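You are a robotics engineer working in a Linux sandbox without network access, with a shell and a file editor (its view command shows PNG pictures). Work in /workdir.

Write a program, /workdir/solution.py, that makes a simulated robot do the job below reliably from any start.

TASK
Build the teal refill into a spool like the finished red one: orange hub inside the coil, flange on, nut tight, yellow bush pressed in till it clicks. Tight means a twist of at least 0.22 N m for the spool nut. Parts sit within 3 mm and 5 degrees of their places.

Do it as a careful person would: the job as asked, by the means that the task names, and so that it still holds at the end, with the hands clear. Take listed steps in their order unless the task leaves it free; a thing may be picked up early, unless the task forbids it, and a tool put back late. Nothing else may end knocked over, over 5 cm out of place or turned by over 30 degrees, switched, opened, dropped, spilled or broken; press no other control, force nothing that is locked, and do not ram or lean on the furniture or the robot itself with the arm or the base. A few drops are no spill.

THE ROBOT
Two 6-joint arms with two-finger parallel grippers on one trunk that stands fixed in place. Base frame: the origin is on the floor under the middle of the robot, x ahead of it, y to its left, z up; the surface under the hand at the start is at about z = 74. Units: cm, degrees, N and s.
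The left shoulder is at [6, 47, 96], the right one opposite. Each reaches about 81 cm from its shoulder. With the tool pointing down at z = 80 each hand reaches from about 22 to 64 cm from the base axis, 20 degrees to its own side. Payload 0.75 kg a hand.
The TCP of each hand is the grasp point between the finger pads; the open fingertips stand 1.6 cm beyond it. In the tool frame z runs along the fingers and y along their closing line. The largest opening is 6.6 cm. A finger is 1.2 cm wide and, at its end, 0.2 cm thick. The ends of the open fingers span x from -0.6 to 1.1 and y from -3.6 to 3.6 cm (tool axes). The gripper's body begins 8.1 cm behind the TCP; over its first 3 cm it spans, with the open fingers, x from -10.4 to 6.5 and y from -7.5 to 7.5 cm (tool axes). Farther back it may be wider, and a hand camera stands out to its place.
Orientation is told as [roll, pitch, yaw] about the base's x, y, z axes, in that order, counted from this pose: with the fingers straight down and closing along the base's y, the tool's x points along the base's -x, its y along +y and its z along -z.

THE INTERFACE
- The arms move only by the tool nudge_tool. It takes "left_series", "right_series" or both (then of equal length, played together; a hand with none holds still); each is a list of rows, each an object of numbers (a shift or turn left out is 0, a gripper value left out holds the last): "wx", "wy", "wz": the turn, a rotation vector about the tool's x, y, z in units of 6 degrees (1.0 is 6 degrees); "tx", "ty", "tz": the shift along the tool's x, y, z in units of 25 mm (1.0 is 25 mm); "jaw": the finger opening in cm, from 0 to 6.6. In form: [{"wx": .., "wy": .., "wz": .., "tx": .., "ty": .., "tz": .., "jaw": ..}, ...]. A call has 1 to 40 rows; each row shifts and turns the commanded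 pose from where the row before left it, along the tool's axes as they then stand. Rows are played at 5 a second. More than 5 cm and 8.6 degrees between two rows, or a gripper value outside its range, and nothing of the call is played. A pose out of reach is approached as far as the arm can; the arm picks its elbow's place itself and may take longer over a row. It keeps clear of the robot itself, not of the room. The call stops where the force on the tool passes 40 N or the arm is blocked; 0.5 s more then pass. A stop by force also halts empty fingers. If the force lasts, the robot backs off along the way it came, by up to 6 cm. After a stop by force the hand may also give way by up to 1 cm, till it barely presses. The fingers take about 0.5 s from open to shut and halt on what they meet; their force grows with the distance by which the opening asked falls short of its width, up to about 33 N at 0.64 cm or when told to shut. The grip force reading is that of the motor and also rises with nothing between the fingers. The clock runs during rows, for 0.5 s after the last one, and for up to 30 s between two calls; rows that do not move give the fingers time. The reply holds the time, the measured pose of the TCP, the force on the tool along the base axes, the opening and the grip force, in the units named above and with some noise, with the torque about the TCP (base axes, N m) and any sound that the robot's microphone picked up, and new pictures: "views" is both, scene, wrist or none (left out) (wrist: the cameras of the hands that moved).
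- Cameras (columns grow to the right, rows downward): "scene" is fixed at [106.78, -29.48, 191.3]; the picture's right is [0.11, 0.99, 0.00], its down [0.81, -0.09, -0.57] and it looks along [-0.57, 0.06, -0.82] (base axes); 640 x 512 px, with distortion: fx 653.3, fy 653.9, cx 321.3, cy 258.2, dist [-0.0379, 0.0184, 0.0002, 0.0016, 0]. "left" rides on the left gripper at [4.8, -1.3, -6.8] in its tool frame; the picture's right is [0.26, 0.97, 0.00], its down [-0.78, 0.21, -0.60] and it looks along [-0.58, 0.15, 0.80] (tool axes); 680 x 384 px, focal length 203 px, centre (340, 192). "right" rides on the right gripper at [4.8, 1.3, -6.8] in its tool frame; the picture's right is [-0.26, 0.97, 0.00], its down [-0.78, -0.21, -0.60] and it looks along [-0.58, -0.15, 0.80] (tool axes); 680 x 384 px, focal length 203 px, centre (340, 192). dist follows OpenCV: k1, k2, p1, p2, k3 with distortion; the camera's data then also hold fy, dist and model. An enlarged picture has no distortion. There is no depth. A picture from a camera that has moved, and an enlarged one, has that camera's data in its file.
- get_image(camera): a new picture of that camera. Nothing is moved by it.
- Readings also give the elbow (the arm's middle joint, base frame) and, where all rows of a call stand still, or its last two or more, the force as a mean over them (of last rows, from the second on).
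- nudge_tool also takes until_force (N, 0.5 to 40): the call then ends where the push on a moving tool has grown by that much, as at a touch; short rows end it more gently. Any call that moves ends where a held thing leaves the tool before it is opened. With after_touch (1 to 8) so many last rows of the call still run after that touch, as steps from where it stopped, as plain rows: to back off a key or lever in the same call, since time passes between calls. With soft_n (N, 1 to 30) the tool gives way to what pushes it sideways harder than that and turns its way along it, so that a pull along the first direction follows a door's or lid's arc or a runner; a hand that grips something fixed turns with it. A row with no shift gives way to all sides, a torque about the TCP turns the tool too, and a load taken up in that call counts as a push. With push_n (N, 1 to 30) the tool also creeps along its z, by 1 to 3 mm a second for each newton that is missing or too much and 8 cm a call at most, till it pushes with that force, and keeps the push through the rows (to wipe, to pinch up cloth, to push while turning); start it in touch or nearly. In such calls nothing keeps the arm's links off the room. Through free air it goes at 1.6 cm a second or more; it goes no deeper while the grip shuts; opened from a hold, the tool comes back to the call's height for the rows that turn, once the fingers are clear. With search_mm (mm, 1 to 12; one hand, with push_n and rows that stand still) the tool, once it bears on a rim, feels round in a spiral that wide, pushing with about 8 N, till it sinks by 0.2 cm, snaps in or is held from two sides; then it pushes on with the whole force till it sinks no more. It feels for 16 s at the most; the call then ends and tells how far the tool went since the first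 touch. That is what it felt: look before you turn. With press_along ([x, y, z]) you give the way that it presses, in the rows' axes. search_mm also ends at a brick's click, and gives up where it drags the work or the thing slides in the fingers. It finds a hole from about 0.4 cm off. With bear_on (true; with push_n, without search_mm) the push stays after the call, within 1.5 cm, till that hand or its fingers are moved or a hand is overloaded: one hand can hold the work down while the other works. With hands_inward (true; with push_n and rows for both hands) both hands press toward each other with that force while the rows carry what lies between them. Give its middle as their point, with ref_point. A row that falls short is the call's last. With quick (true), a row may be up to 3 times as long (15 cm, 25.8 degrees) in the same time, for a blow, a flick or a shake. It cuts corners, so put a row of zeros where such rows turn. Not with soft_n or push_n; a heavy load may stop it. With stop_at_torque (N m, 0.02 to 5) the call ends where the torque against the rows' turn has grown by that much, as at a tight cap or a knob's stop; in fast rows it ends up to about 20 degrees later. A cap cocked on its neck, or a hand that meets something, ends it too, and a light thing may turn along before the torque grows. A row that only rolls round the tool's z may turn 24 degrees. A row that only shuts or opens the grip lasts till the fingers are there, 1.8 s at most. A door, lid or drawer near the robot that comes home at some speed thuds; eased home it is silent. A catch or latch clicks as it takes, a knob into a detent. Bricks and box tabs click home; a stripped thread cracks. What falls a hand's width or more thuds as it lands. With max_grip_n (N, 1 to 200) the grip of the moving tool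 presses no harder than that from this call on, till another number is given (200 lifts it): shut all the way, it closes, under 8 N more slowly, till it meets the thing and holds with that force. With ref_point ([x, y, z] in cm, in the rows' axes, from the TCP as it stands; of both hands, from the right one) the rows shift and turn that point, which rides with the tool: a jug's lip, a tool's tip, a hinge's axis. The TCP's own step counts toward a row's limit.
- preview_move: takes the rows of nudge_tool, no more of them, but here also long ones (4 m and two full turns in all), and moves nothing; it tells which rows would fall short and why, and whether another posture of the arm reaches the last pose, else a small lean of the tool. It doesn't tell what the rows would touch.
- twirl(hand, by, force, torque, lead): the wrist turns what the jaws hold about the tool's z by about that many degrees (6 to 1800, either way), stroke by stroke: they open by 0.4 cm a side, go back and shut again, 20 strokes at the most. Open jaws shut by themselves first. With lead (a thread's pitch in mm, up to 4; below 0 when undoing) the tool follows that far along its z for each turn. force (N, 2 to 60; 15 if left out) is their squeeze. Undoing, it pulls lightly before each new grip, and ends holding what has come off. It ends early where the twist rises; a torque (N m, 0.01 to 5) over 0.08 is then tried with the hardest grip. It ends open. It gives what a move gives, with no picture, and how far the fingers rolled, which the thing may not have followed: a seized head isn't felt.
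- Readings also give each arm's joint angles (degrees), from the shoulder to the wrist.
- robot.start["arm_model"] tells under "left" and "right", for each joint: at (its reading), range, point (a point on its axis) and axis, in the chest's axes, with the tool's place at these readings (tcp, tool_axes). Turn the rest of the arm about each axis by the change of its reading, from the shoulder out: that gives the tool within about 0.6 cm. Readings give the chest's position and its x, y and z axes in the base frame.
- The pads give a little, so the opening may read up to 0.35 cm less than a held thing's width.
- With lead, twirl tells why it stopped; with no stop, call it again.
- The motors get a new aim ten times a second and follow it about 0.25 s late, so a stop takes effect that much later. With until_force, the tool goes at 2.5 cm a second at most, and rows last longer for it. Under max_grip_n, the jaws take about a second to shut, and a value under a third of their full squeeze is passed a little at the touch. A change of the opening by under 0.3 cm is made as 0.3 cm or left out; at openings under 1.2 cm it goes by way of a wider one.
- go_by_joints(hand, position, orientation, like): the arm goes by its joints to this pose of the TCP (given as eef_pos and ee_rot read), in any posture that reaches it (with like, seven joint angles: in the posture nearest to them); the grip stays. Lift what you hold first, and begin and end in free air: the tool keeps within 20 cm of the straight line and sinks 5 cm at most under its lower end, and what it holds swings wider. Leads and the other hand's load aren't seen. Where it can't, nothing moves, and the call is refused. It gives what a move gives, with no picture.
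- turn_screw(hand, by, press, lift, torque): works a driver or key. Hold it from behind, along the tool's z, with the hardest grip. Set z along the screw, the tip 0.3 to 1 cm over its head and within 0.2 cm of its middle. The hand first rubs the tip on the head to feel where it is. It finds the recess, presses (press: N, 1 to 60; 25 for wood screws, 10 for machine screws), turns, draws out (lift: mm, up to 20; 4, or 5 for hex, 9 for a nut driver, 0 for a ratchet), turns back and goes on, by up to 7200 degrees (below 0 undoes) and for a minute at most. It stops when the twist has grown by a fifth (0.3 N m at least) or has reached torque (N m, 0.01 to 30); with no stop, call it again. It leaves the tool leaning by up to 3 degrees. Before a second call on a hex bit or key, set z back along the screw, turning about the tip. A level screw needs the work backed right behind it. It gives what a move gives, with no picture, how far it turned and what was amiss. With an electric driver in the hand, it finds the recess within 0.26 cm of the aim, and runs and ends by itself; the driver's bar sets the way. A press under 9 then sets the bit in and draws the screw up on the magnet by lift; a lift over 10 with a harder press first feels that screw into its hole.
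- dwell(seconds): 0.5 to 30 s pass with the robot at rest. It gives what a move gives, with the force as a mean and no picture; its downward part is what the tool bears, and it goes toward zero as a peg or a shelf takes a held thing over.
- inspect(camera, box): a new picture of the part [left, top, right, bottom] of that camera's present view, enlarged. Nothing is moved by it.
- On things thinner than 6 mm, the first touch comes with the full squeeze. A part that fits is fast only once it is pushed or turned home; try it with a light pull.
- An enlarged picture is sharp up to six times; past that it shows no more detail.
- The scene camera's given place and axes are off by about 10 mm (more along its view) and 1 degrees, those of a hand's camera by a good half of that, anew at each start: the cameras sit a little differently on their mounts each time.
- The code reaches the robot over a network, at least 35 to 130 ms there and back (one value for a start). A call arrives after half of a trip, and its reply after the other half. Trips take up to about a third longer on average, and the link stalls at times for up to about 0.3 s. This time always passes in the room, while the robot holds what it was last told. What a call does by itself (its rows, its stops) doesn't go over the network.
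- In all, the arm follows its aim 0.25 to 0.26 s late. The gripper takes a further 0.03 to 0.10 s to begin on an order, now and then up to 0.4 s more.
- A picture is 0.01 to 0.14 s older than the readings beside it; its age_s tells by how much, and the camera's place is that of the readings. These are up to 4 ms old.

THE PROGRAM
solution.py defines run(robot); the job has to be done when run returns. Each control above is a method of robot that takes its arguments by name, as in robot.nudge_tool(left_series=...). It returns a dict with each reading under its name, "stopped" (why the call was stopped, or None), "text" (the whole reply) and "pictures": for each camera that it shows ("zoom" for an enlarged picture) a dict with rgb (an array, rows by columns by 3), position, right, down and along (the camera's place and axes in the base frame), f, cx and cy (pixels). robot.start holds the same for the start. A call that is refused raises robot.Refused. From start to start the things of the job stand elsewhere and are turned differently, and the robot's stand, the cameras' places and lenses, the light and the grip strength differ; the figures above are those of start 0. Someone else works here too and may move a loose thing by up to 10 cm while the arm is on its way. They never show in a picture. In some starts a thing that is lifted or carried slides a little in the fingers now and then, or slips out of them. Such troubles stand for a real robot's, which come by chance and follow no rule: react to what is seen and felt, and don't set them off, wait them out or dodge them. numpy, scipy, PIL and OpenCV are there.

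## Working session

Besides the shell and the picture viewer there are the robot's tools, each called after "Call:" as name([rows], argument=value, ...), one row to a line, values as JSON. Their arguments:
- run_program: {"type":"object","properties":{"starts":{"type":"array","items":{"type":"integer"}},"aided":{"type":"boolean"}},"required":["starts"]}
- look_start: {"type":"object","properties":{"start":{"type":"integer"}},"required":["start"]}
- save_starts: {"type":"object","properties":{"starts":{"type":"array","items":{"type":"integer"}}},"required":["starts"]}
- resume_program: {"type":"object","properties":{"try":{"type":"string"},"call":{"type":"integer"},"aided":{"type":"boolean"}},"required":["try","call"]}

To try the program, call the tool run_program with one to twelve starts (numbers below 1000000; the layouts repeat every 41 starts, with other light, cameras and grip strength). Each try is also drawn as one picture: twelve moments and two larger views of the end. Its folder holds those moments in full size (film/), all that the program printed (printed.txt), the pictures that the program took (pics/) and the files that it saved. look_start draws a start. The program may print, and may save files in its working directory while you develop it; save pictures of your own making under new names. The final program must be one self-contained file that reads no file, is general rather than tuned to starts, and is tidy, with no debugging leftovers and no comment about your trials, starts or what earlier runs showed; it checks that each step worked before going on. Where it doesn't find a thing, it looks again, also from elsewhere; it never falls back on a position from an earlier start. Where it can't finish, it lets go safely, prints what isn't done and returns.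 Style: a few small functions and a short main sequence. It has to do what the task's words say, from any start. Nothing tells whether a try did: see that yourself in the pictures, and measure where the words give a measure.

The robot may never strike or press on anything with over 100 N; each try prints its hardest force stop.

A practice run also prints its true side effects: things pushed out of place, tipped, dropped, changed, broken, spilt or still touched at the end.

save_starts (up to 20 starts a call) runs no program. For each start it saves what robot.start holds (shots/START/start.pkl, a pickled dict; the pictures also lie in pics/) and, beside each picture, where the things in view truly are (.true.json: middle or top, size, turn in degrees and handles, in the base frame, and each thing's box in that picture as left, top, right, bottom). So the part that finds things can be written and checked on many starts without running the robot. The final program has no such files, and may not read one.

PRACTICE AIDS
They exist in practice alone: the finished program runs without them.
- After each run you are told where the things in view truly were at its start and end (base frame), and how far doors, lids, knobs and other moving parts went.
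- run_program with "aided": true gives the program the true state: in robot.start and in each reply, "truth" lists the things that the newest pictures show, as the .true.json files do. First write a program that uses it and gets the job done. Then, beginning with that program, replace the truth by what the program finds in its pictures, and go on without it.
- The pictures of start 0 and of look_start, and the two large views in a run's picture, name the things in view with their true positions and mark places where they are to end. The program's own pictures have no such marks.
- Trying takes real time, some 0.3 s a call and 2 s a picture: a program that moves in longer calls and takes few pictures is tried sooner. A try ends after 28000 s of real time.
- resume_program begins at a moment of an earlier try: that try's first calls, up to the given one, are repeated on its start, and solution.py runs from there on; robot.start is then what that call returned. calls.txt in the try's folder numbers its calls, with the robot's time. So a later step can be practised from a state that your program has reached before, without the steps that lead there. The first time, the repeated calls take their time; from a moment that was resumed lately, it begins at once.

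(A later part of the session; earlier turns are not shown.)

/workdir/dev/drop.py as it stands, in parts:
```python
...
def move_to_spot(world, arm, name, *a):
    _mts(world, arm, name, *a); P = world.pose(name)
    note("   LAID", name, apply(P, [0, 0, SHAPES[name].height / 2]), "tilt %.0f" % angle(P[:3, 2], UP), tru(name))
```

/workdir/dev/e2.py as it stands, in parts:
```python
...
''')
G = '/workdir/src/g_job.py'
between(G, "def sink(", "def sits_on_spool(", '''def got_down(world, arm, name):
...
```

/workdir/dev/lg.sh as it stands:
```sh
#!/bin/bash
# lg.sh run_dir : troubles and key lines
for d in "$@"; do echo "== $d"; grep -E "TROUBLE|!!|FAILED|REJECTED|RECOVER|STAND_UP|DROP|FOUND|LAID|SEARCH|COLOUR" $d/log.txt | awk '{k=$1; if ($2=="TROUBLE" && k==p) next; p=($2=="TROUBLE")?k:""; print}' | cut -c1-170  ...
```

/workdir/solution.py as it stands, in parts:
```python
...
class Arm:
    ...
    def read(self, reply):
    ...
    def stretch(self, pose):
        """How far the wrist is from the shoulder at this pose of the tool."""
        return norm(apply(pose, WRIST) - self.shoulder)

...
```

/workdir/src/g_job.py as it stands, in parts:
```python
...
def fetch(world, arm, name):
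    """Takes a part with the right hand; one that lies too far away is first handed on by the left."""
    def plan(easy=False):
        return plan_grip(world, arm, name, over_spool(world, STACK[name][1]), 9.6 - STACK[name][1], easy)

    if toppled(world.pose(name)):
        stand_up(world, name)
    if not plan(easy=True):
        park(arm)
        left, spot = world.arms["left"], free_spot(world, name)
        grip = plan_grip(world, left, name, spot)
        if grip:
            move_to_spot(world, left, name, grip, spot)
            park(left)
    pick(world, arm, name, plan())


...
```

```bash
cd /workdir; d=runs/059_start21; awk -F'[][]' '$2>=86 && $2<=145' $d/log.txt | grep -v "sh0.[0-3]" | cut -c1-190 | head -70; awk -F'[][]' '$2>=122 && $2<=138' $d/calls.log | cut -c1-220
```

```text
[87]    fit076 wrist bush sh0.74 n102 b0.33 reach2.2 d[-0.    0.03  0.16] tilt[ 0.05 -0.27]
[87]    fit077 wrist bush sh0.74 n102 b0.33 reach2.2 d[-0.12  1.24 -0.55] tilt[ 0.02 -0.26]
[87]    fit078 wrist bush sh0.75 n103 b0.38 reach2.2 d[-0.38  1.19 -0.54] tilt[ 0.01 -0.24]
[87]    fit079 wrist bush sh0.73 n101 b0.31 reach2.2 d[-0.6   1.08 -0.55] tilt[-0.03 -0.3 ]
[87]    fit080 wrist bush sh0.75 n103 b0.36 reach2.2 d[-0.81 -0.87 -0.54] tilt[ 0.15 -0.32]
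[87]    fit081 wrist bush sh0.72 n100 b0.27 reach2.2 d[-0.6  -1.01 -0.55] tilt[ 0.17 -0.36]
[87]    COLOUR 46.5 at [46.55 12.57 76.66]
[88] DRAW_HALF_NEAR half
[89] MOVE_TO_SPOT right half (np.float64(0.0), 0, 0) [ 54.  -24.5  74. ]
[89] PICK right half (np.float64(0.0), 0, 0)
[92]    fit082 wrist half sh0.94 n253 b0.98 reach3.2 d[ 0.21  0.31 -0.06] tilt[-0.31 -0.01]
[94]    fit083 wrist half sh0.91 n229 b0.88 reach0.4 d[ 0.02  0.02 -0.01] tilt[-0.06 -0.  ]
[94]    settle 0: [-0.06  0.07 -0.19] -> [-0.06  0.07 -0.19] [-0.1 -0.1 -0. ]
[96]    fit084 wrist half sh0.87 n195 b0.58 reach0.4 d[ 0.   -0.04 -0.03] tilt[-0.01 -0.03]
[96]    settle 0: [-0.03  0.1   0.02] -> [-0.03  0.1   0.02] [ 0.1 -0.2  0.2]
[99]    fit085 wrist half sh0.94 n187 b0.87 reach1.5 d[ 0.07 -0.1  -0.02] tilt[-0.02 -0.14]
[101]    fit086 wrist half sh0.90 n179 b0.78 reach1.3 d[ 0. -0. -0.] tilt[-0.12  0.07]
[103]    fit087 wrist half sh0.90 n178 b0.72 reach1.3 d[-0. -0.  0.] tilt[ 0.1  -0.37]
[105]    fit088 wrist half sh0.93 n185 b0.87 reach1.3 d[-0.  0.  0.] tilt[0.14 0.18]
[105] SET_DOWN right half [ 54.  -24.5  74. ]
[114]    fit089 wrist half sh0.93 n248 b0.92 reach2.1 d[-0.01  0.01  0.01] tilt[-0.05  0.03]
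[114] PUT_ON coil
[117] MOVE_TO_SPOT left coil (np.float64(30.0), 44, -1) [38.75 -1.75 74.  ]
[117] PICK left coil (np.float64(30.0), 44, -1)
[120]    fit090 wrist coil sh0.93 n284 b1.00 reach3.4 d[ 0.17 -0.49  0.51] tilt[-0.16 -0.21]
[122]    fit091 wrist coil sh0.75 n195 b1.00 reach0.8 d[-0.1  -0.13 -0.01] tilt[-0.02  0.03]
[126]    settle 4: [ 0.16 -0.33  0.64] -> [-0.02  0.08 -0.07] [-0.4 -0.4 -0.7]
[128]    fit092 wrist coil sh0.66 n114 b0.92 reach0.5 d[ 0.03 -0.02 -0.02] tilt[0.17 0.01]
[130]    settle 2: [ 0.32  0.14 -0.17] -> [0.01 0.08 0.08] [ 0.2  0.2 -0. ]
[132]   !! nudge_tool {} stopped in row 5 (left hand): the force on the tool passed its limit at 40 N (the readings are from after the  []
[132] TROUBLE in pick the left hand fell short: stopped in row 5 (left hand): the force on the tool passed its limit at 40 N (the readings are from after the stop); the commanded pose is now
[132] TROUBLE in move_to_spot the left hand fell short: stopped in row 5 (left hand): the force on the tool passed its limit at 40 N (the readings are from after the stop); the commanded pos
[132] TROUBLE in put_on the left hand fell short: stopped in row 5 (left hand): the force on the tool passed its limit at 40 N (the readings are from after the stop); the commanded pose is n
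[132] RECOVER coil False
[133]   !! nudge_tool {} stopped in row 6 (left hand): the force on the tool passed its limit at 40 N (the readings are from after the  []
[141] SEARCH coil
[143]    fit093 scene coil sh0.87 n284 b1.00 reach2.2 d[ 0.09 -0.12 -1.01] tilt[0.04 0.02]
[143]    fit094 scene coil sh0.87 n284 b1.00 reach2.2 d[ 0.71 -0.12 -1.09] tilt[0.04 0.03]
[143]    fit095 scene coil sh0.87 n285 b1.00 reach2.2 d[ 0.53  0.31 -1.1 ] tilt[0.04 0.01]
[143]    fit096 scene coil sh0.88 n287 b1.00 reach2.2 d[ 0.1   0.48 -1.1 ] tilt[0.02 0.02]
[143]    fit097 scene coil sh0.87 n282 b1.00 reach2.2 d[-0.34  0.31 -1.09] tilt[0.04 0.02]
[143]    fit098 scene coil sh0.86 n281 b1.00 reach2.2 d[-0.52 -0.12 -1.09] tilt[0.03 0.02]
[143]    fit099 scene coil sh0.88 n286 b1.00 reach2.2 d[-0.34 -0.55 -1.09] tilt[0.05 0.02]
[143]    fit100 scene coil sh0.86 n279 b1.00 reach2.2 d[ 0.53 -0.54 -1.08] tilt[0.05 0.03]
[144]    fit101 scene half sh0.91 n241 b1.00 reach1.4 d[ 0.04 -0.54  0.01] tilt[0.06 0.03]
[144] PUT_ON coil
[144] PICK right coil (np.float64(-45.0), 28, 1)
[123] t514.2 nudge l n3  p[59.49, -0.42, 81.52] r[-4.4, -44.7, -16.7] F[-10.7, 12.5, 2.0] T[0.11, 0.06, 0.06] gap 4.8 gf 0.1
[124] t515.4 nudge l n3  p[59.39, -0.71, 82.2] r[-5.1, -44.6, -15.5] F[-14.3, 16.0, 2.1] T[-0.34, -0.17, -0.16] gap 4.8 gf 0.0
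[125] t516.5 nudge l n3  p[59.17, -0.24, 81.26] r[-4.1, -43.9, -15.6] F[6.7, -6.4, 1.4] T[0.2, 0.27, 0.21] gap 4.8 gf 0.1
[126] t517.7 nudge l n3  p[59.34, -0.58, 81.92] r[-4.3, -44.4, -16.2] F[-10.7, 11.5, 1.7] T[0.08, -0.1, -0.03] gap 4.8 gf 0.1
[127] t519.5 nudge l n6  p[59.16, -0.69, 79.05] r[-4.9, -45.1, -16.4] F[-4.1, 4.3, 7.0] T[0.22, 0.3, 0.15] gap 4.8 gf 0.0
[129] t521.0 nudge l n3  p[59.4, -0.85, 78.99] r[-5.2, -45.8, -16.9] F[-1.3, 0.2, 5.4] T[0.23, 0.17, 0.19] gap 4.8 gf 0.9
[130] t522.2 nudge l n3  p[59.3, -0.59, 78.76] r[-4.8, -45.1, -16.6] F[-1.8, 2.6, 4.2] T[-0.35, -0.03, -0.08] gap 4.8 gf 0.1
[131] t523.6 nudge l n3  p[59.35, -0.53, 78.86] r[-5.0, -44.9, -15.9] F[-10.9, 11.9, 6.1] T[-0.4, -0.32, -0.22] gap 3.56 gf 32.1
[132] t525.1 nudge l n5  p[59.03, 0.05, 79.12] r[-3.2, -43.4, -17.7] F[-2.9, 3.3, 2.3] T[0.18, 0.24, 0.19] gap 3.56 gf 32.5
[133] t526.8 nudge l n12  p[58.89, 0.25, 79.28] r[-2.0, -42.4, -18.5] F[3.9, -5.1, -0.6] T[0.29, 0.23, 0.2] gap 3.56 gf 32.5
[134] t533.3 nudge l n30 {'push_n': 3} p[59.19, -0.1, 78.9] r[-2.7, -43.6, -18.3] F[-12.6, 12.7, 8.1] T[0.08, 0.03, -0.01] gap 3.53 gf 31.3
[135] t535.5 nudge l n3  p[59.28, -0.07, 78.93] r[-2.6, -43.8, -18.0] F[1.7, -2.8, 0.2] T[0.05, 0.11, 0.07] gap 4.12 gf 0.0
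[136] t537.1 nudge l n5  p[58.85, 0.16, 79.63] r[-2.2, -42.1, -18.4] F[15.8, -17.2, -8.9] T[-0.21, -0.28, -0.18] gap 4.12 gf 0.0
[137] t538.9 nudge l n6  p[58.57, 0.53, 86.98] r[-2.2, -42.1, -18.4] F[20.5, -22.3, -4.3] T[0.19, 0.27, 0.11] gap 4.12 gf 0.0
[138] t540.2 nudge l n3  p[58.53, 0.55, 87.01] r[-2.3, -42.2, -18.4] F[19.4, -22.5, -4.6] T[0.13, 0.29, 0.13] gap 5.52 gf 0.0
```

View /workdir/runs/059_start21/film.png

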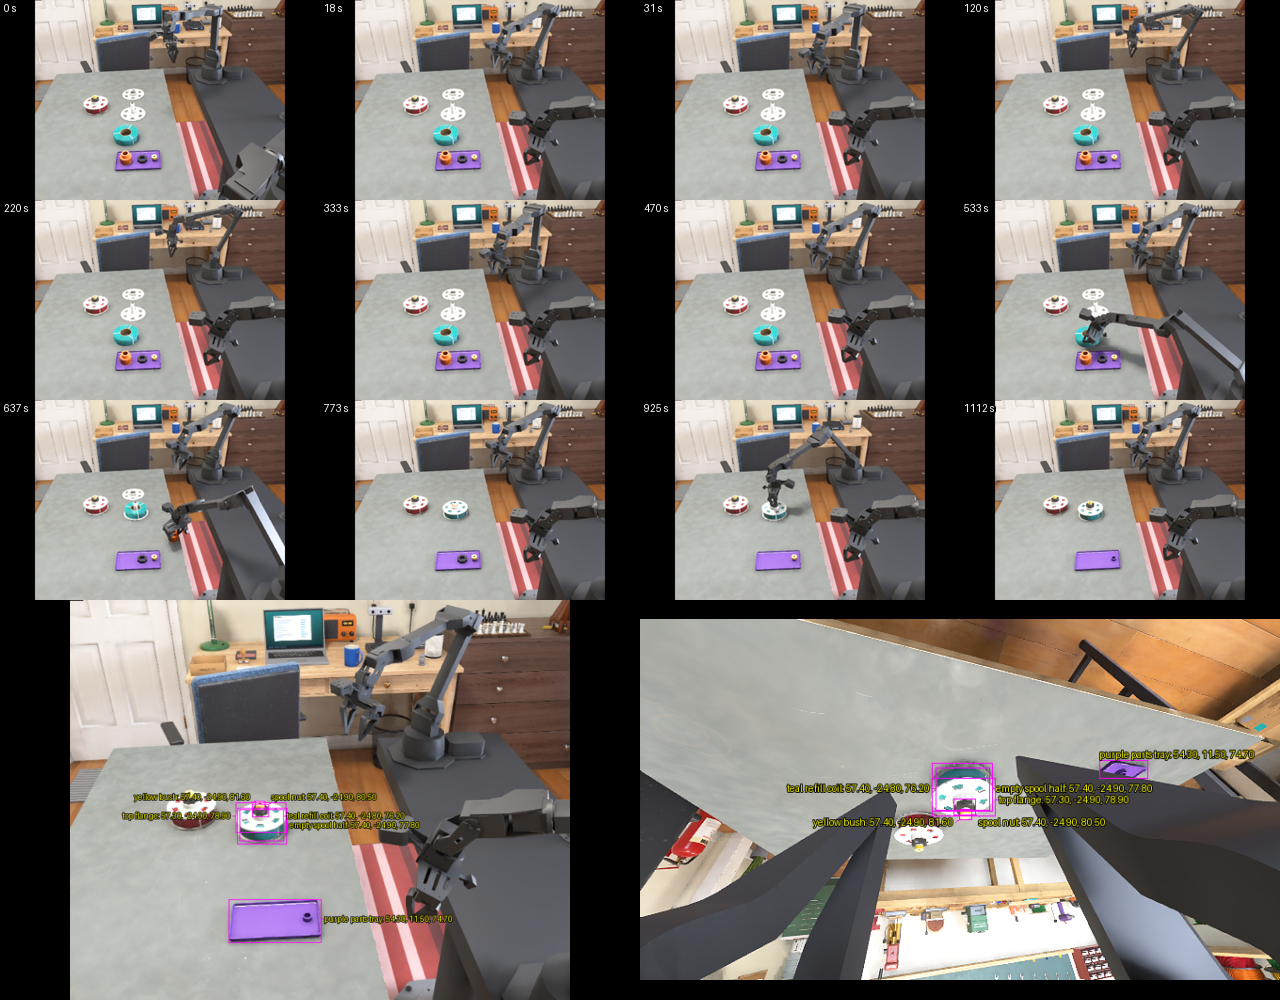

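```bash
cd /workdir; grep -l "passed its limit" runs/0[3-5]*/log.txt | tr '\n' ' '; echo; grep -h "PICK left" runs/04[0-9]*/log.txt runs/05*/log.txt | sed 's/np.float64//' | awk '{print $3,$4,$6}' | sort | uniq -c | sort -k3,3 -k4,4n | awk '{printf "%s %s%s  ", $3,$4,$1} END{print ""}'; grep -h "PICK right" runs/04[0-9]*/log.txt runs/05*/log.txt | sed 's/np.float64//' | awk '{print $3,$4,$6}' | sort | uniq -c | sort -k3,3 -k4,4n | awk '{printf "%s %s%s  ", $3,$4,$1} END{print ""}'; grep -E "PICK left coil .*, (36|40|44)," runs/0[3-5]*/log.txt | cut -c1-100
```

```text
runs/035_start7/log.txt runs/044_start180/log.txt runs/045_start7/log.txt runs/059_start21/log.txt 
bush 0,5  bush 4,8  bush 8,19  bush 16,1  bush 44,1  coil 0,7  coil 16,1  coil 20,1  coil 28,3  coil 36,1  coil 40,3  coil 44,3  hub 0,1  hub 6  hub 4,9  hub 8,16  hub 12,1  hub 16,3  hub 20,10  hub 24,17  hub 28,5  nut 0,5  nut 4,2  nut 8,23  nut 12,7  nut 16,2  nut 20,2  nut 24,1  nut 28,3  nut 32,1  nut 44,1  
bush np.float64(-24.961379394270697),1  bush np.float64(-25.023116185819706),1  bush np.float64(-25.033410413006667),1  bush np.float64(-25.095143816042164),1  bush np.float64(-38.9103345959685),1  bush np.float64(-39.014462440484394),1  bush np.float64(-39.18994029146423),1  bush 0,34  bush 4,13  bush 8,2  bush 12,10  bush 16,6  bush 20,5  bush 24,5  bush 28,6  coil 0,70  coil 20,3  coil 24,6  coil 28,2  flange 0,68  flange 4,2  flange 8,1  half 0,10  half 4,5  half 8,6  hub np.float64(-39.31824933995208),1  hub 6  hub 0,61  hub 4,7  hub 8,3  hub 16,8  hub 20,2  hub 24,3  hub 40,1  nut 0,41  nut 4,1  nut 8,8  nut 12,6  nut 16,2  nut 20,1  nut 24,8  nut 28,5  nut 32,3  
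runs/032_start58/log.txt:[27] PICK left coil (np.float64(-15.0), 36, 1)
runs/044_start180/log.txt:[311] PICK left coil (np.float64(30.0), 44, -1)
runs/044_start180/log.txt:[350] PICK left coil (np.float64(30.0), 40, -1)
runs/044_start43/log.txt:[296] PICK left coil (np.float64(30.0), 44, -1)
runs/044_start43/log.txt:[329] PICK left coil (np.float64(-30.0), 40, 1)
runs/044_start96/log.txt:[391] PICK left coil (np.float64(-30.0), 40, 1)
runs/044_start96/log.txt:[431] PICK left coil (np.float64(15.0), 36, -1)
runs/059_start21/log.txt:[117] PICK left coil (np.float64(30.0), 44, -1)
```

```bash
cd /workdir; python3 - <<'E'
def sub(f,a,b):
    s=open(f).read(); assert s.count(a)==1,(f,a,s.count(a)); open(f,'w').write(s.replace(a,b))
sub('src/g_job.py','''    """Takes a part with the right hand; one that lies too far away is first handed on by the left."""''',
'''    """Takes a part with the right hand. One that is awkward for it is first handed on by the left,
    unless that would have to lean far over at full stretch."""''')
sub('src/g_job.py','''        if grip:
            move_to_spot(world, left''','''        if grip and (grip[1] < 36 or not plan()):
            move_to_spot(world, left''')
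E
dev/build.sh abcdefg dev/debug.py dev/drop.py; sed -i 's/> 1200/> 2500/' solution.py
```

```text
(no output)
```

Call:
run_program(starts=[600,437,52], aided=true)

```text
start 600: the program ran to its end; ended at 999 s after 721 calls; force stops 0; side effects: none; picture: runs/060_start600/film.png
truly, at the start (base frame, cm): empty spool half middle [45.3, -36.6, 77.8], turned 174.0 degrees; teal refill coil middle [37.4, -15.5, 75.8], turned 59.0 degrees; orange hub middle [47.5, 1.2, 76.7], turned -93.0 degrees; top flange middle [35.7, -57.2, 74.9], turned -109.0 degrees; spool nut middle [40.2, 1.5, 75.1], turned -93.0 degrees; yellow bush middle [34.8, 1.8, 75.5], turned -92.0 degrees; finished red spool middle [69.6, -37.3, 78.3], turned -122.0 degrees; purple parts tray middle [42.0, 1.5, 74.7], turned -93.0 degrees
truly, at the end (base frame, cm): empty spool half middle [48.0, -36.0, 77.8], turned -27.0 degrees; teal refill coil middle [48.0, -36.1, 76.2], turned -176.0 degrees; orange hub middle [48.0, -36.0, 77.3], turned 34.0 degrees; top flange middle [48.0, -36.0, 78.9], turned 110.0 degrees; spool nut middle [48.0, -36.0, 80.5], turned 19.0 degrees; yellow bush middle [48.0, -36.0, 81.6], turned -143.0 degrees; purple parts tray middle [42.1, 1.3, 74.7], turned -92.0 degrees

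start 437: the program crashed; ended at 2531 s after 290 calls; force stops 0; side effects: rf hub on the floor; picture: runs/060_start437/film.png
truly, at the start (base frame, cm): empty spool half middle [47.6, -28.6, 77.8], turned -89.0 degrees; teal refill coil middle [41.4, -11.2, 75.8], turned 29.0 degrees; orange hub middle [54.1, 6.1, 76.7], turned -86.0 degrees; top flange middle [49.6, -50.4, 74.9], turned 85.0 degrees; spool nut middle [46.8, 5.6, 75.1], turned -86.0 degrees; yellow bush middle [41.4, 5.2, 75.5], turned -86.0 degrees; purple parts tray middle [48.6, 5.7, 74.7], turned -86.0 degrees
truly, at the end (base frame, cm): empty spool half middle [47.7, -28.8, 77.8], turned -89.0 degrees; teal refill coil middle [47.7, -28.8, 76.2], turned 7.0 degrees; top flange middle [49.6, -50.4, 74.9], turned 85.0 degrees; spool nut middle [46.8, 5.6, 75.1], turned -86.0 degrees; yellow bush middle [41.4, 5.2, 75.5], turned -86.0 degrees; purple parts tray middle [48.6, 5.7, 74.7], turned -86.0 degrees
Traceback (most recent call last):
  File "solution.py", line 1471, in run
    attempt(world, *to_do[0][:2])
    ~~~~~~~^^^^^^^^^^^^^^^^^^^^^^
  File "solution.py", line 1454, in attempt
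    recover(world, name, tried % 3 == 1)
    ~~~~~~~^^^^^^^^^^^^^^^^^^^^^^^^^^^^^
  File "solution.py", line 1546, in g
    try: return fn(*a, **k)
                ~~^^^^^^^^^
  File "solution.py", line 1444, in recover
    search(world, name)
    ~~~~~~^^^^^^^^^^^^^
  File "solution.py", line 1594, in search
    _search(world, name); P = world.pose(name)
    ~~~~~~~^^^^^^^^^^^^^
  File "solution.py", line 1546, in g
    try: return fn(*a, **k)
                ~~^^^^^^^^^
  File "solution.py", line 1213, in search
    park(arm)
    ~~~~^^^^^
  File "solution.py", line 926, in park
    arm.move(goal, 3)
    ~~~~~~~~^^^^^^^^^
  File "solution.py", line 480, in move
    self.step(self.inverse(goal, self.joints + self.offsets) - self.offsets - self.joints, speed, **options)
    ~~~~~~~~~^^^^^^^^^^^^^^^^^^^^^^^^^^^^^^^^^^^^^^^^^^^^^^^^^^^^^^^^^^^^^^^^^^^^^^^^^^^^^^^^^^^^^^^^^^^^^^^
  File "solution.py", line 474, in step
    if self.play([row(inv(a) @ b) for a, b in zip(path, path[1:])] + [{}], **options):
       ~~~~~~~~~^^^^^^^^^^^^^^^^^^^^^^^^^^^^^^^^^^^^^^^^^^^^^^^^^^^^^^^^^^^^^^^^^^^^^
  File "solution.py", line 426, in play
    self.read(self.robot.nudge_tool(**{self.side + "_series": rows[first:first + 40]}, **options))
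              ~~~~~~~~~~~~~~~~~~~~~^^^^^^^^^^^^^^^^^^^^^^^^^^^^^^^^^^^^^^^^^^^^^^^^^^^^^^^^^^^^^^
  File "solution.py", line 1494, in g
    if o.get("clock", 0) > 2500: raise RuntimeError("dev time guard")
                                 ^^^^^^^^^^^^^^^^^^^^^^^^^^^^^^^^^^^^
RuntimeError: dev time guard

start 52: the program ran to its end; ended at 1054 s after 594 calls; force stops 0; side effects: none; picture: runs/060_start52/film.png
truly, at the start (base frame, cm): empty spool half middle [43.3, -27.5, 77.8], turned -174.0 degrees; teal refill coil middle [40.0, -9.5, 75.8], turned 151.0 degrees; orange hub middle [47.6, 7.0, 76.7], turned -90.0 degrees; top flange middle [36.8, -52.3, 74.9], turned 37.0 degrees; spool nut middle [40.3, 7.0, 75.1], turned -90.0 degrees; yellow bush middle [34.9, 7.0, 75.5], turned -90.0 degrees; purple parts tray middle [42.1, 7.0, 74.7], turned -90.0 degrees; finished red spool middle [68.5, -37.0, 78.3], turned -76.0 degrees
truly, at the end (base frame, cm): empty spool half middle [45.6, -26.6, 77.8], turned -39.0 degrees; teal refill coil middle [45.7, -26.6, 76.2], turned -93.0 degrees; orange hub middle [45.6, -26.6, 77.3], turned -8.0 degrees; top flange middle [45.6, -26.6, 78.9], turned -152.0 degrees; spool nut middle [45.6, -26.6, 80.5], turned 26.0 degrees; yellow bush middle [45.6, -26.6, 81.6], turned -125.0 degrees; purple parts tray middle [42.1, 7.0, 74.7], turned -90.0 degrees; finished red spool middle [68.5, -37.0, 78.3], turned -76.0 degrees
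```

```bash
cd /workdir; N=24 dev/lg.sh runs/060_*; ls runs | tail -3; tail -3 solution.py | cut -c1-100
```

```text
== runs/060_start437
[98]    LAID hub [33.11 -2.04 76.38] tilt 0 TRUE [32.7, -2.5, 76.3] foot 74.0 tilt 0 yaw -107.0
[114] DROP hub off 1.9
[116]   !! nudge_tool {}  ['heard: thud']
[116] TROUBLE in put_on the hub slipped out of the fingers
[116] RECOVER hub False
[120] SEARCH hub
[128]    COLOUR 14.4 at [ 46.77 -29.5   77.84]
[129]    FOUND hub [ 47.1  -29.18  76.75] tilt 180 TRUE [4.7, -26.2, 2.9] foot 0.6 tilt 180 yaw 162.0
[139] STAND_UP hub
[148]       REJECTED right hub
[148] TROUBLE in pick the hub is not between the fingers
[148] RECOVER hub False
[152] SEARCH hub
[186] TROUBLE in search the hub cannot be found
[186] RECOVER hub True
[196]       REJECTED left flange
[204] SEARCH hub
[238] TROUBLE in search the hub cannot be found
[238] RECOVER hub False
[240] SEARCH hub
[274] TROUBLE in search the hub cannot be found
[274] RECOVER hub False
[276] SEARCH hub
  twists: 
== runs/060_start52
[32] SEARCH hub
[43]    COLOUR 50.8 at [47.14  6.71 77.8 ]
[44]    FOUND hub [47.38  7.12 76.96] tilt 0 TRUE [47.6, 7.0, 76.7] foot 74.4 tilt 0 yaw -90.0
[118]    LAID hub [28.33 -1.89 76.8 ] tilt 0 TRUE [27.9, -1.8, 76.3] foot 74.0 tilt 0 yaw -112.0
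[142] DROP hub off 7.6
[144] TROUBLE in put_on the hub slipped out of the fingers
[144] RECOVER hub False
[148] SEARCH hub
[150]    COLOUR 45.4 at [ 44.92 -50.16  77.44]
[150]    FOUND hub [ 45.08 -49.3   77.15] tilt 90 TRUE [45.9, -49.0, 76.6] foot 73.7 tilt 90 yaw -171.0
[152] STAND_UP hub
[185]    LAID hub [ 27.9  -15.57  76.66] tilt 90 TRUE [28.6, -14.9, 76.5] foot 73.3 tilt 90 yaw -127.0
[189]   !! nudge_tool {}  ["right hand out of reach, approached as far as the arm can: row 4 (row 4: the arm would meet the robot's body; short by 1.6 cm and 0.0 degrees)
[189] TROUBLE in pick the right hand fell short: out of reach
[189] RECOVER hub False
[193] SEARCH hub
[195]    COLOUR 49.1 at [ 28.47 -16.25  77.45]
[195]    FOUND hub [ 28.04 -15.51  77.22] tilt 90 TRUE [28.6, -14.9, 76.5] foot 73.3 tilt 90 yaw -127.0
[197] STAND_UP hub
[228]    LAID hub [ 52.85 -43.65  76.96] tilt 90 TRUE [53.6, -43.3, 76.5] foot 73.3 tilt 90 yaw 5.0
[259]    LAID hub [ 53.14 -42.81  76.58] tilt 1 TRUE [53.7, -42.5, 76.3] foot 74.0 tilt 0 yaw -160.0
[323] DROP flange off 9.7
[325] TROUBLE in put_on the flange slipped out of the fingers
[325] RECOVER flange False
  twists: | -0.02 | -0.06 | -0.00 | 0.30 | -0.03 0.13 0.31 0.18 0.45 0.36 0.26 0.34 0.41 0.38 
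== runs/060_start600
[35]   !! nudge_tool {} stopped in row 5 (right hand): the held thing left the tool; the commanded pose is now the measured one []
[35] TROUBLE in pick the right hand fell short: stopped in row 5 (right hand): the held thing left the tool; the commanded pose is now the measured one
[35] RECOVER coil False
[39] SEARCH coil
[41]    FOUND coil [ 37.91 -15.45  75.8 ] tilt 0 TRUE [36.9, -15.0, 75.8] foot 74.0 tilt 0 yaw 58.0
[94] DROP hub off 4.5
[96] TROUBLE in put_on the hub slipped out of the fingers
[96] RECOVER hub False
[100] SEARCH hub
[102]    COLOUR 49.4 at [ 43.7  -40.52  81.27]
[102]    FOUND hub [ 43.55 -40.97  80.42] tilt 0 TRUE [42.5, -40.6, 80.3] foot 78.0 tilt 0 yaw -132.0
[264] TROUBLE in pick the flange is not where it was
[264] RECOVER flange False
[268] SEARCH flange
[270]    FOUND flange [ 34.25 -62.73  74.78] tilt 0 TRUE [33.3, -62.2, 74.9] foot 74.0 tilt 0 yaw -108.0
[283]   !! nudge_tool {} stopped in row 6 (right hand): the held thing left the tool; the commanded pose is now the measured one []
[283] TROUBLE in pick the right hand fell short: stopped in row 6 (right hand): the held thing left the tool; the commanded pose is now the measured one
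[283] RECOVER flange False
[287] SEARCH flange
[289]    FOUND flange [ 34.04 -62.68  74.78] tilt 0 TRUE [33.1, -62.2, 74.9] foot 74.0 tilt 0 yaw -107.0
[307] DROP flange off 2.4
[309] TROUBLE in put_on the flange slipped out of the fingers
[309] RECOVER flange True
[320]       REJECTED scene flange
  twists: | 0.02 | 0.11 | 0.03 | 0.42 | 0.06 0.08 0.31 0.28 0.45 0.42 0.64 
060_start437
060_start52
060_start600
def move_to_spot(world, arm, name, *a):
    _mts(world, arm, name, *a); P = world.pose(name)
    note("   LAID", name, apply(P, [0, 0, SHAPES[name].height / 2]), "tilt %.0f" % angle(P[:3, 2], U
```

```bash
cd /workdir; grep -h -A1 COLOUR runs/060_start52/log.txt runs/060_start600/log.txt | grep -E "COLOUR|FOUND" | cut -c1-110; grep -n "stands_out" src/*.py
```

```text
[43]    COLOUR 50.8 at [47.14  6.71 77.8 ]
[44]    FOUND hub [47.38  7.12 76.96] tilt 0 TRUE [47.6, 7.0, 76.7] foot 74.4 tilt 0 yaw -90.0
[150]    COLOUR 45.4 at [ 44.92 -50.16  77.44]
[150]    FOUND hub [ 45.08 -49.3   77.15] tilt 90 TRUE [45.9, -49.0, 76.6] foot 73.7 tilt 90 yaw -171.0
[195]    COLOUR 49.1 at [ 28.47 -16.25  77.45]
[195]    FOUND hub [ 28.04 -15.51  77.22] tilt 90 TRUE [28.6, -14.9, 76.5] foot 73.3 tilt 90 yaw -127.0
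[405]    COLOUR 109.9 at [ 32.5  -38.23  74.95]
[405]    FOUND nut [ 32.59 -38.13  74.63] tilt 0 TRUE [32.9, -38.3, 74.7] foot 74.0 tilt 0 yaw -112.0
[536]    COLOUR 88.8 at [ 45.09 -31.6   79.86]
[536]    FOUND bush [ 45.2  -31.48  79.42] tilt 0 TRUE [45.5, -31.5, 79.4] foot 78.4 tilt 0 yaw -132.0
[102]    COLOUR 49.4 at [ 43.7  -40.52  81.27]
[102]    FOUND hub [ 43.55 -40.97  80.42] tilt 0 TRUE [42.5, -40.6, 80.3] foot 78.0 tilt 0 yaw -132.0
[394]    COLOUR 46.9 at [ 43.09 -42.77  78.94]
[394]    FOUND nut [ 43.04 -42.9   78.62] tilt 0 TRUE [42.2, -41.9, 79.1] foot 78.4 tilt 0 yaw -135.0
[536]    COLOUR 65.7 at [ 44.71 -39.39  79.4 ]
[536]    FOUND bush [ 44.66 -39.55  79.15] tilt 180 TRUE [43.8, -38.8, 79.4] foot 78.4 tilt 180 yaw 11.0
src/b_vision.py:149:    def stands_out(self, points, colour):
src/d_world.py:227:                    and (shape.radius > 3 or picture.stands_out(edges, MARKS[name][1]) > 6)):
```

```bash
cd /workdir; sed -i 's/picture.stands_out(edges, MARKS\[name\]\[1\]) > 6))/picture.stands_out(edges, MARKS[name][1]) > 24))/' src/d_world.py; grep -n "stands_out" src/d_world.py; dev/build.sh abcdefg; cp solution.py dev/final_061.py; wc -l solution.py; awk 'length>125' solution.py | wc -l; grep -nE "truth|open\(|pickle|debug|note\(|start [0-9]" solution.py; python3 - <<'E'
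import ast,re
s=open('/workdir/solution.py').read(); t=ast.parse(s)
names=[n.name for n in ast.walk(t) if isinstance(n,(ast.FunctionDef,ast.ClassDef))]+[x.id for n in t.body if isinstance(n,ast.Assign) for tt in n.targets for x in ast.walk(tt) if isinstance(x,ast.Name)]
print('unused:',[n for n in names if len(re.findall(r'\b'+n+r'\b',s))<2])
E
```

```text
227:                    and (shape.radius > 3 or picture.stands_out(edges, MARKS[name][1]) > 24)):
1478 solution.py
0
unused: []
```

Call:
run_program(starts=[30,31,32,33,34,35])

```text
start 30: the program ran to its end; ended at 418 s after 362 calls; force stops 0; side effects: none; picture: runs/061_start30/film.png
truly, at the start (base frame, cm): empty spool half middle [45.5, -27.2, 77.8], turned -34.0 degrees; teal refill coil middle [40.4, -8.3, 75.8], turned 15.0 degrees; orange hub middle [47.7, 6.6, 76.7], turned -91.0 degrees; top flange middle [36.7, -50.4, 74.9], turned -178.0 degrees; spool nut middle [40.4, 6.7, 75.1], turned -91.0 degrees; yellow bush middle [35.0, 6.8, 75.5], turned -91.0 degrees; purple parts tray middle [42.2, 6.7, 74.7], turned -91.0 degrees; finished red spool middle [68.8, -38.2, 78.3], turned -102.0 degrees
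truly, at the end (base frame, cm): empty spool half middle [46.1, -27.8, 77.8], turned 134.0 degrees; teal refill coil middle [46.0, -27.9, 76.2], turned 161.0 degrees; orange hub middle [46.1, -27.8, 77.3], turned 20.0 degrees; top flange middle [46.0, -27.8, 78.9], turned 24.0 degrees; spool nut middle [46.1, -27.8, 80.5], turned 39.0 degrees; yellow bush middle [46.1, -27.8, 81.6], turned -130.0 degrees; purple parts tray middle [42.3, 6.7, 74.7], turned -90.0 degrees

start 31: the program ran to its end; ended at 600 s after 498 calls; force stops 0; side effects: none; picture: runs/061_start31/film.png
truly, at the start (base frame, cm): empty spool half middle [50.2, -6.9, 77.8], turned 92.0 degrees; teal refill coil middle [58.5, 8.5, 75.8], turned -93.0 degrees; orange hub middle [58.3, 26.7, 76.7], turned -84.0 degrees; top flange middle [57.2, -31.7, 74.9], turned -1.0 degrees; spool nut middle [51.1, 26.0, 75.1], turned -84.0 degrees; yellow bush middle [45.7, 25.4, 75.5], turned -84.0 degrees; purple parts tray middle [52.9, 26.1, 74.7], turned -84.0 degrees
truly, at the end (base frame, cm): empty spool half middle [41.8, -5.6, 77.8], turned -125.0 degrees; teal refill coil middle [41.8, -5.6, 76.2], turned 29.0 degrees; orange hub middle [41.8, -5.6, 77.3], turned 18.0 degrees; top flange middle [41.8, -5.5, 78.9], turned -173.0 degrees; spool nut middle [41.8, -5.6, 80.5], turned 12.0 degrees; yellow bush middle [41.8, -5.6, 81.6], turned -121.0 degrees; purple parts tray middle [52.9, 26.1, 74.7], turned -84.0 degrees

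start 32: the program ran to its end; ended at 462 s after 375 calls; force stops 0; side effects: none; picture: runs/061_start32/film.png
truly, at the start (base frame, cm): empty spool half middle [39.0, -36.2, 77.8], turned -170.0 degrees; teal refill coil middle [39.9, -17.6, 75.8], turned -95.0 degrees; orange hub middle [43.4, -3.0, 76.7], turned -92.0 degrees; top flange middle [44.0, -56.2, 74.9], turned 62.0 degrees; spool nut middle [36.1, -2.7, 75.1], turned -92.0 degrees; yellow bush middle [30.8, -2.4, 75.5], turned -92.0 degrees; purple parts tray middle [37.9, -2.7, 74.7], turned -92.0 degrees; finished red spool middle [64.3, -41.1, 78.3], turned -99.0 degrees
truly, at the end (base frame, cm): empty spool half middle [40.3, -35.2, 77.8], turned 29.0 degrees; teal refill coil middle [40.3, -35.3, 76.2], turned 81.0 degrees; orange hub middle [40.3, -35.3, 77.3], turned 77.0 degrees; top flange middle [40.3, -35.3, 78.9], turned -59.0 degrees; spool nut middle [40.3, -35.2, 80.5], turned 61.0 degrees; yellow bush middle [40.3, -35.2, 81.6], turned -141.0 degrees; purple parts tray middle [37.9, -2.7, 74.7], turned -92.0 degrees; finished red spool middle [64.3, -41.1, 78.3], turned -99.0 degrees

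start 33: the program ran to its end; ended at 525 s after 420 calls; force stops 0; side effects: none; picture: runs/061_start33/film.png
truly, at the start (base frame, cm): empty spool half middle [52.8, -23.8, 77.8], turned -4.0 degrees; teal refill coil middle [44.8, -5.6, 75.8], turned -18.0 degrees; orange hub middle [53.1, 12.5, 76.7], turned -88.0 degrees; top flange middle [44.8, -48.3, 74.9], turned 106.0 degrees; spool nut middle [45.8, 12.3, 75.1], turned -88.0 degrees; yellow bush middle [40.4, 12.1, 75.5], turned -88.0 degrees; purple parts tray middle [47.6, 12.3, 74.7], turned -88.0 degrees
truly, at the end (base frame, cm): empty spool half middle [54.7, -22.4, 77.8], turned 136.0 degrees; teal refill coil middle [54.7, -22.4, 76.2], turned 100.0 degrees; orange hub middle [54.7, -22.4, 77.3], turned -18.0 degrees; top flange middle [54.7, -22.4, 78.9], turned -90.0 degrees; spool nut middle [54.7, -22.4, 80.5], turned -9.0 degrees; yellow bush middle [54.7, -22.4, 81.6], turned -139.0 degrees; purple parts tray middle [47.5, 12.3, 74.7], turned -88.0 degrees

start 34: the program ran to its end; ended at 533 s after 428 calls; force stops 0; side effects: none; picture: runs/061_start34/film.png
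truly, at the start (base frame, cm): empty spool half middle [47.7, -25.2, 77.8], turned 156.0 degrees; teal refill coil middle [45.6, -2.1, 75.8], turned 92.0 degrees; orange hub middle [54.7, 12.0, 76.7], turned -90.0 degrees; top flange middle [48.5, -48.5, 74.9], turned -10.0 degrees; spool nut middle [47.4, 12.0, 75.1], turned -90.0 degrees; yellow bush middle [42.0, 12.0, 75.5], turned -90.0 degrees; purple parts tray middle [49.2, 12.0, 74.7], turned -90.0 degrees
truly, at the end (base frame, cm): empty spool half middle [49.6, -23.9, 77.8], turned -43.0 degrees; teal refill coil middle [49.6, -23.9, 76.2], turned -128.0 degrees; orange hub middle [49.5, -23.9, 77.3], turned 16.0 degrees; top flange middle [49.5, -24.0, 78.9], turned -174.0 degrees; spool nut middle [49.6, -23.9, 80.5], turned -1.0 degrees; yellow bush middle [49.6, -23.9, 81.6], turned -137.0 degrees; purple parts tray middle [49.2, 12.0, 74.7], turned -90.0 degrees

start 35: the program ran to its end; ended at 380 s after 325 calls; force stops 0; side effects: none; picture: runs/061_start35/film.png
truly, at the start (base frame, cm): empty spool half middle [43.0, -33.5, 77.8], turned 165.0 degrees; teal refill coil middle [49.0, -13.0, 75.8], turned -114.0 degrees; orange hub middle [47.6, 2.0, 76.7], turned -90.0 degrees; top flange middle [46.2, -57.5, 74.9], turned 94.0 degrees; spool nut middle [40.0, 0.5, 75.1], turned 93.0 degrees; yellow bush middle [34.9, 2.0, 75.5], turned -90.0 degrees; purple parts tray middle [42.1, 2.0, 74.7], turned -90.0 degrees; finished red spool middle [66.6, -42.5, 78.3], turned -119.0 degrees
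truly, at the end (base frame, cm): empty spool half middle [44.4, -31.1, 77.8], turned -75.0 degrees; teal refill coil middle [44.3, -31.1, 76.2], turned -11.0 degrees; orange hub middle [44.4, -31.1, 77.3], turned 27.0 degrees; top flange middle [44.5, -31.1, 78.9], turned -92.0 degrees; spool nut middle [44.4, -31.1, 80.5], turned -178.0 degrees; yellow bush middle [44.4, -31.1, 81.6], turned -128.0 degrees; purple parts tray middle [42.1, 2.0, 74.7], turned -90.0 degrees; finished red spool middle [66.6, -42.5, 78.3], turned -119.0 degrees
```

Call:
run_program(starts=[36,37,38,39,40])

```text
start 36: the program ran to its end; ended at 371 s after 312 calls; force stops 0; side effects: none; picture: runs/062_start36/film.png
truly, at the start (base frame, cm): empty spool half middle [41.1, -32.5, 77.8], turned -69.0 degrees; teal refill coil middle [48.3, -13.9, 75.8], turned 174.0 degrees; orange hub middle [48.3, 1.8, 76.7], turned -95.0 degrees; top flange middle [42.4, -58.7, 74.9], turned 127.0 degrees; spool nut middle [41.1, 2.4, 75.1], turned -95.0 degrees; yellow bush middle [35.7, 2.9, 75.5], turned -95.0 degrees; purple parts tray middle [42.9, 2.3, 74.7], turned -95.0 degrees
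truly, at the end (base frame, cm): empty spool half middle [42.7, -32.2, 77.8], turned 97.0 degrees; teal refill coil middle [42.7, -32.2, 76.2], turned -33.0 degrees; orange hub middle [42.8, -32.2, 77.3], turned -3.0 degrees; top flange middle [42.7, -32.2, 78.9], turned -14.0 degrees; spool nut middle [42.7, -32.2, 80.5], turned 30.0 degrees; yellow bush middle [42.7, -32.2, 81.6], turned -134.0 degrees; purple parts tray middle [42.9, 2.3, 74.7], turned -95.0 degrees; finished red spool middle [68.5, -42.3, 78.3], turned -86.0 degrees

start 37: the program ran to its end; ended at 614 s after 483 calls; force stops 0; side effects: none; picture: runs/062_start37/film.png
truly, at the start (base frame, cm): empty spool half middle [57.2, -18.6, 77.8], turned -97.0 degrees; teal refill coil middle [47.5, -1.6, 75.8], turned 177.0 degrees; orange hub middle [59.4, 17.4, 76.7], turned -80.0 degrees; top flange middle [61.2, -40.4, 74.9], turned -175.0 degrees; spool nut middle [52.2, 16.1, 75.1], turned -80.0 degrees; yellow bush middle [46.8, 15.2, 75.5], turned -80.0 degrees; purple parts tray middle [53.9, 16.4, 74.7], turned -80.0 degrees
truly, at the end (base frame, cm): empty spool half middle [50.5, -13.9, 77.8], turned 45.0 degrees; teal refill coil middle [50.6, -13.9, 76.2], turned -53.0 degrees; orange hub middle [50.6, -13.9, 77.3], turned 14.0 degrees; top flange middle [50.6, -13.9, 78.9], turned -10.0 degrees; spool nut middle [50.5, -13.9, 80.5], turned 12.0 degrees; yellow bush middle [50.5, -13.9, 81.6], turned -119.0 degrees; purple parts tray middle [54.0, 16.4, 74.7], turned -80.0 degrees

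start 38: the program ran to its end; ended at 475 s after 390 calls; force stops 0; side effects: none; picture: runs/062_start38/film.png
truly, at the start (base frame, cm): empty spool half middle [52.1, -28.5, 77.8], turned -60.0 degrees; teal refill coil middle [46.8, -8.0, 75.8], turned -95.0 degrees; orange hub middle [54.1, 7.2, 76.7], turned -88.0 degrees; top flange middle [43.4, -51.1, 74.9], turned -134.0 degrees; spool nut middle [46.8, 7.0, 75.1], turned -88.0 degrees; yellow bush middle [41.4, 6.9, 75.5], turned -88.0 degrees; purple parts tray middle [48.6, 7.1, 74.7], turned -88.0 degrees
truly, at the end (base frame, cm): empty spool half middle [54.0, -27.1, 77.8], turned 171.0 degrees; teal refill coil middle [54.0, -27.1, 76.2], turned 115.0 degrees; orange hub middle [54.1, -27.2, 77.3], turned 81.0 degrees; top flange middle [54.1, -27.1, 78.9], turned 132.0 degrees; spool nut middle [54.0, -27.1, 80.5], turned 79.0 degrees; yellow bush middle [54.0, -27.1, 81.6], turned -123.0 degrees; purple parts tray middle [48.6, 7.1, 74.7], turned -88.0 degrees

start 39: the program ran to its end; ended at 500 s after 432 calls; force stops 0; side effects: none; picture: runs/062_start39/film.png
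truly, at the start (base frame, cm): empty spool half middle [41.1, -33.0, 77.8], turned -90.0 degrees; teal refill coil middle [32.1, -16.3, 75.8], turned 16.0 degrees; orange hub middle [44.0, 0.3, 76.7], turned -91.0 degrees; top flange middle [41.2, -52.0, 74.9], turned 85.0 degrees; spool nut middle [36.7, 0.4, 75.1], turned -91.0 degrees; yellow bush middle [31.3, 0.5, 75.5], turned -91.0 degrees; purple parts tray middle [38.5, 0.4, 74.7], turned -91.0 degrees; finished red spool middle [61.3, -43.2, 78.3], turned -106.0 degrees
truly, at the end (base frame, cm): empty spool half middle [44.3, -32.0, 77.8], turned 42.0 degrees; teal refill coil middle [44.3, -32.0, 76.2], turned 119.0 degrees; orange hub middle [44.3, -32.1, 77.3], turned 9.0 degrees; top flange middle [44.2, -32.1, 78.9], turned -111.0 degrees; spool nut middle [44.3, -32.0, 80.5], turned -17.0 degrees; yellow bush middle [44.3, -32.0, 81.6], turned -136.0 degrees; finished red spool middle [61.3, -43.2, 78.3], turned -106.0 degrees; purple parts tray middle [38.5, 0.4, 74.7], turned -91.0 degrees

start 40: the program ran to its end; ended at 534 s after 444 calls; force stops 0; side effects: none; picture: runs/062_start40/film.png
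truly, at the start (base frame, cm): empty spool half middle [53.5, -21.8, 77.8], turned 123.0 degrees; teal refill coil middle [49.3, -2.2, 75.8], turned -97.0 degrees; orange hub middle [52.6, 12.0, 76.7], turned -90.0 degrees; top flange middle [46.4, -47.2, 74.9], turned 100.0 degrees; spool nut middle [46.3, 11.2, 75.1], turned 88.0 degrees; yellow bush middle [39.9, 12.0, 75.5], turned -90.0 degrees; purple parts tray middle [47.1, 12.0, 74.7], turned -90.0 degrees
truly, at the end (base frame, cm): empty spool half middle [55.1, -20.6, 77.8], turned -74.0 degrees; teal refill coil middle [55.1, -20.6, 76.2], turned 48.0 degrees; orange hub middle [55.1, -20.5, 77.3], turned 19.0 degrees; top flange middle [55.1, -20.6, 78.9], turned -66.0 degrees; spool nut middle [55.1, -20.6, 80.5], turned 178.0 degrees; yellow bush middle [55.1, -20.6, 81.6], turned -134.0 degrees; purple parts tray middle [47.1, 12.0, 74.7], turned -90.0 degrees
```

```bash
cd /workdir; cmp solution.py dev/final_061.py && echo same; for d in runs/061_* runs/062_*; do echo "$d printed: $(cat $d/printed.txt | tr '\n' ' ' | cut -c1-200)"; done; find runs/062_start40 -maxdepth 1 | head -12; head -c 900 runs/062_start40/calls.txt; echo; find runs/062_start40/film -type f | sort | tail -4
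```

```text
same
runs/061_start30 printed: 
runs/061_start31 printed: 
runs/061_start32 printed: 
runs/061_start33 printed: 
runs/061_start34 printed: 
runs/061_start35 printed: 
runs/062_start36 printed: 
runs/062_start37 printed: 
runs/062_start38 printed: 
runs/062_start39 printed: 
runs/062_start40 printed: 
runs/062_start40
runs/062_start40/film
runs/062_start40/calls.txt
runs/062_start40/solution.py
runs/062_start40/printed.txt
runs/062_start40/pics
runs/062_start40/film.png
1 1.2 s nudge_tool
2 4.0 s nudge_tool
3 5.2 s nudge_tool
4 8.0 s nudge_tool
5 8.1 s get_image
6 8.3 s inspect
7 8.7 s inspect
8 9.1 s inspect
9 9.5 s inspect
10 10.0 s inspect
11 10.5 s inspect
12 10.9 s inspect
13 11.2 s inspect
14 11.5 s inspect
15 11.9 s inspect
16 12.3 s inspect
17 12.7 s inspect
18 13.0 s inspect
19 13.3 s inspect
20 13.7 s inspect
21 13.9 s inspect
22 14.3 s inspect
23 14.7 s inspect
24 15.1 s inspect
25 15.4 s inspect
26 15.8 s inspect
27 17.7 s nudge_tool
28 21.5 s nudge_tool
29 21.6 s inspect
30 23.3 s nudge_tool
31 23.4 s inspect
32 24.9 s nudge_tool
33 26.1 s nudge_tool
34 27.7 s nudge_tool
35 27.7 s inspect
36 29.2 s nudge_tool
37 30.6 s nudge_tool
38 32.2 s nudge_tool
39 32.3 s inspect
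40 34.4 s nudge_tool
41 34.5 s inspect
42 37.2 s nudge_tool
43 37.3 s inspect
44 37.7 s inspect
45 40.3 s nudge_tool
46 40.4 s inspect
47 43.3 s nudge_tool
48 43.4 s inspect
4
runs/062_start40/film/08_305s.png
runs/062_start40/film/09_377s.png
runs/062_start40/film/10_497s.png
runs/062_start40/film/11_534s.png
```

```bash
cd /workdir; python3 - <<'E'
import glob,cv2,numpy as np
tiles=[]
for d in sorted(glob.glob('runs/061_*')+glob.glob('runs/062_*')):
    f=sorted(glob.glob(d+'/film/*.png'))[-1]
    im=cv2.resize(cv2.imread(f),(480,384),interpolation=cv2.INTER_AREA)
    cv2.putText(im,d.split('_')[1],(5,24),0,0.8,(0,255,255),2); tiles.append(im)
tiles.append(np.zeros_like(tiles[0]))
cv2.imwrite('dev/ends_final.png',np.vstack([np.hstack(tiles[i:i+4]) for i in (0,4,8)]))
E
```

```text
(no output)
```

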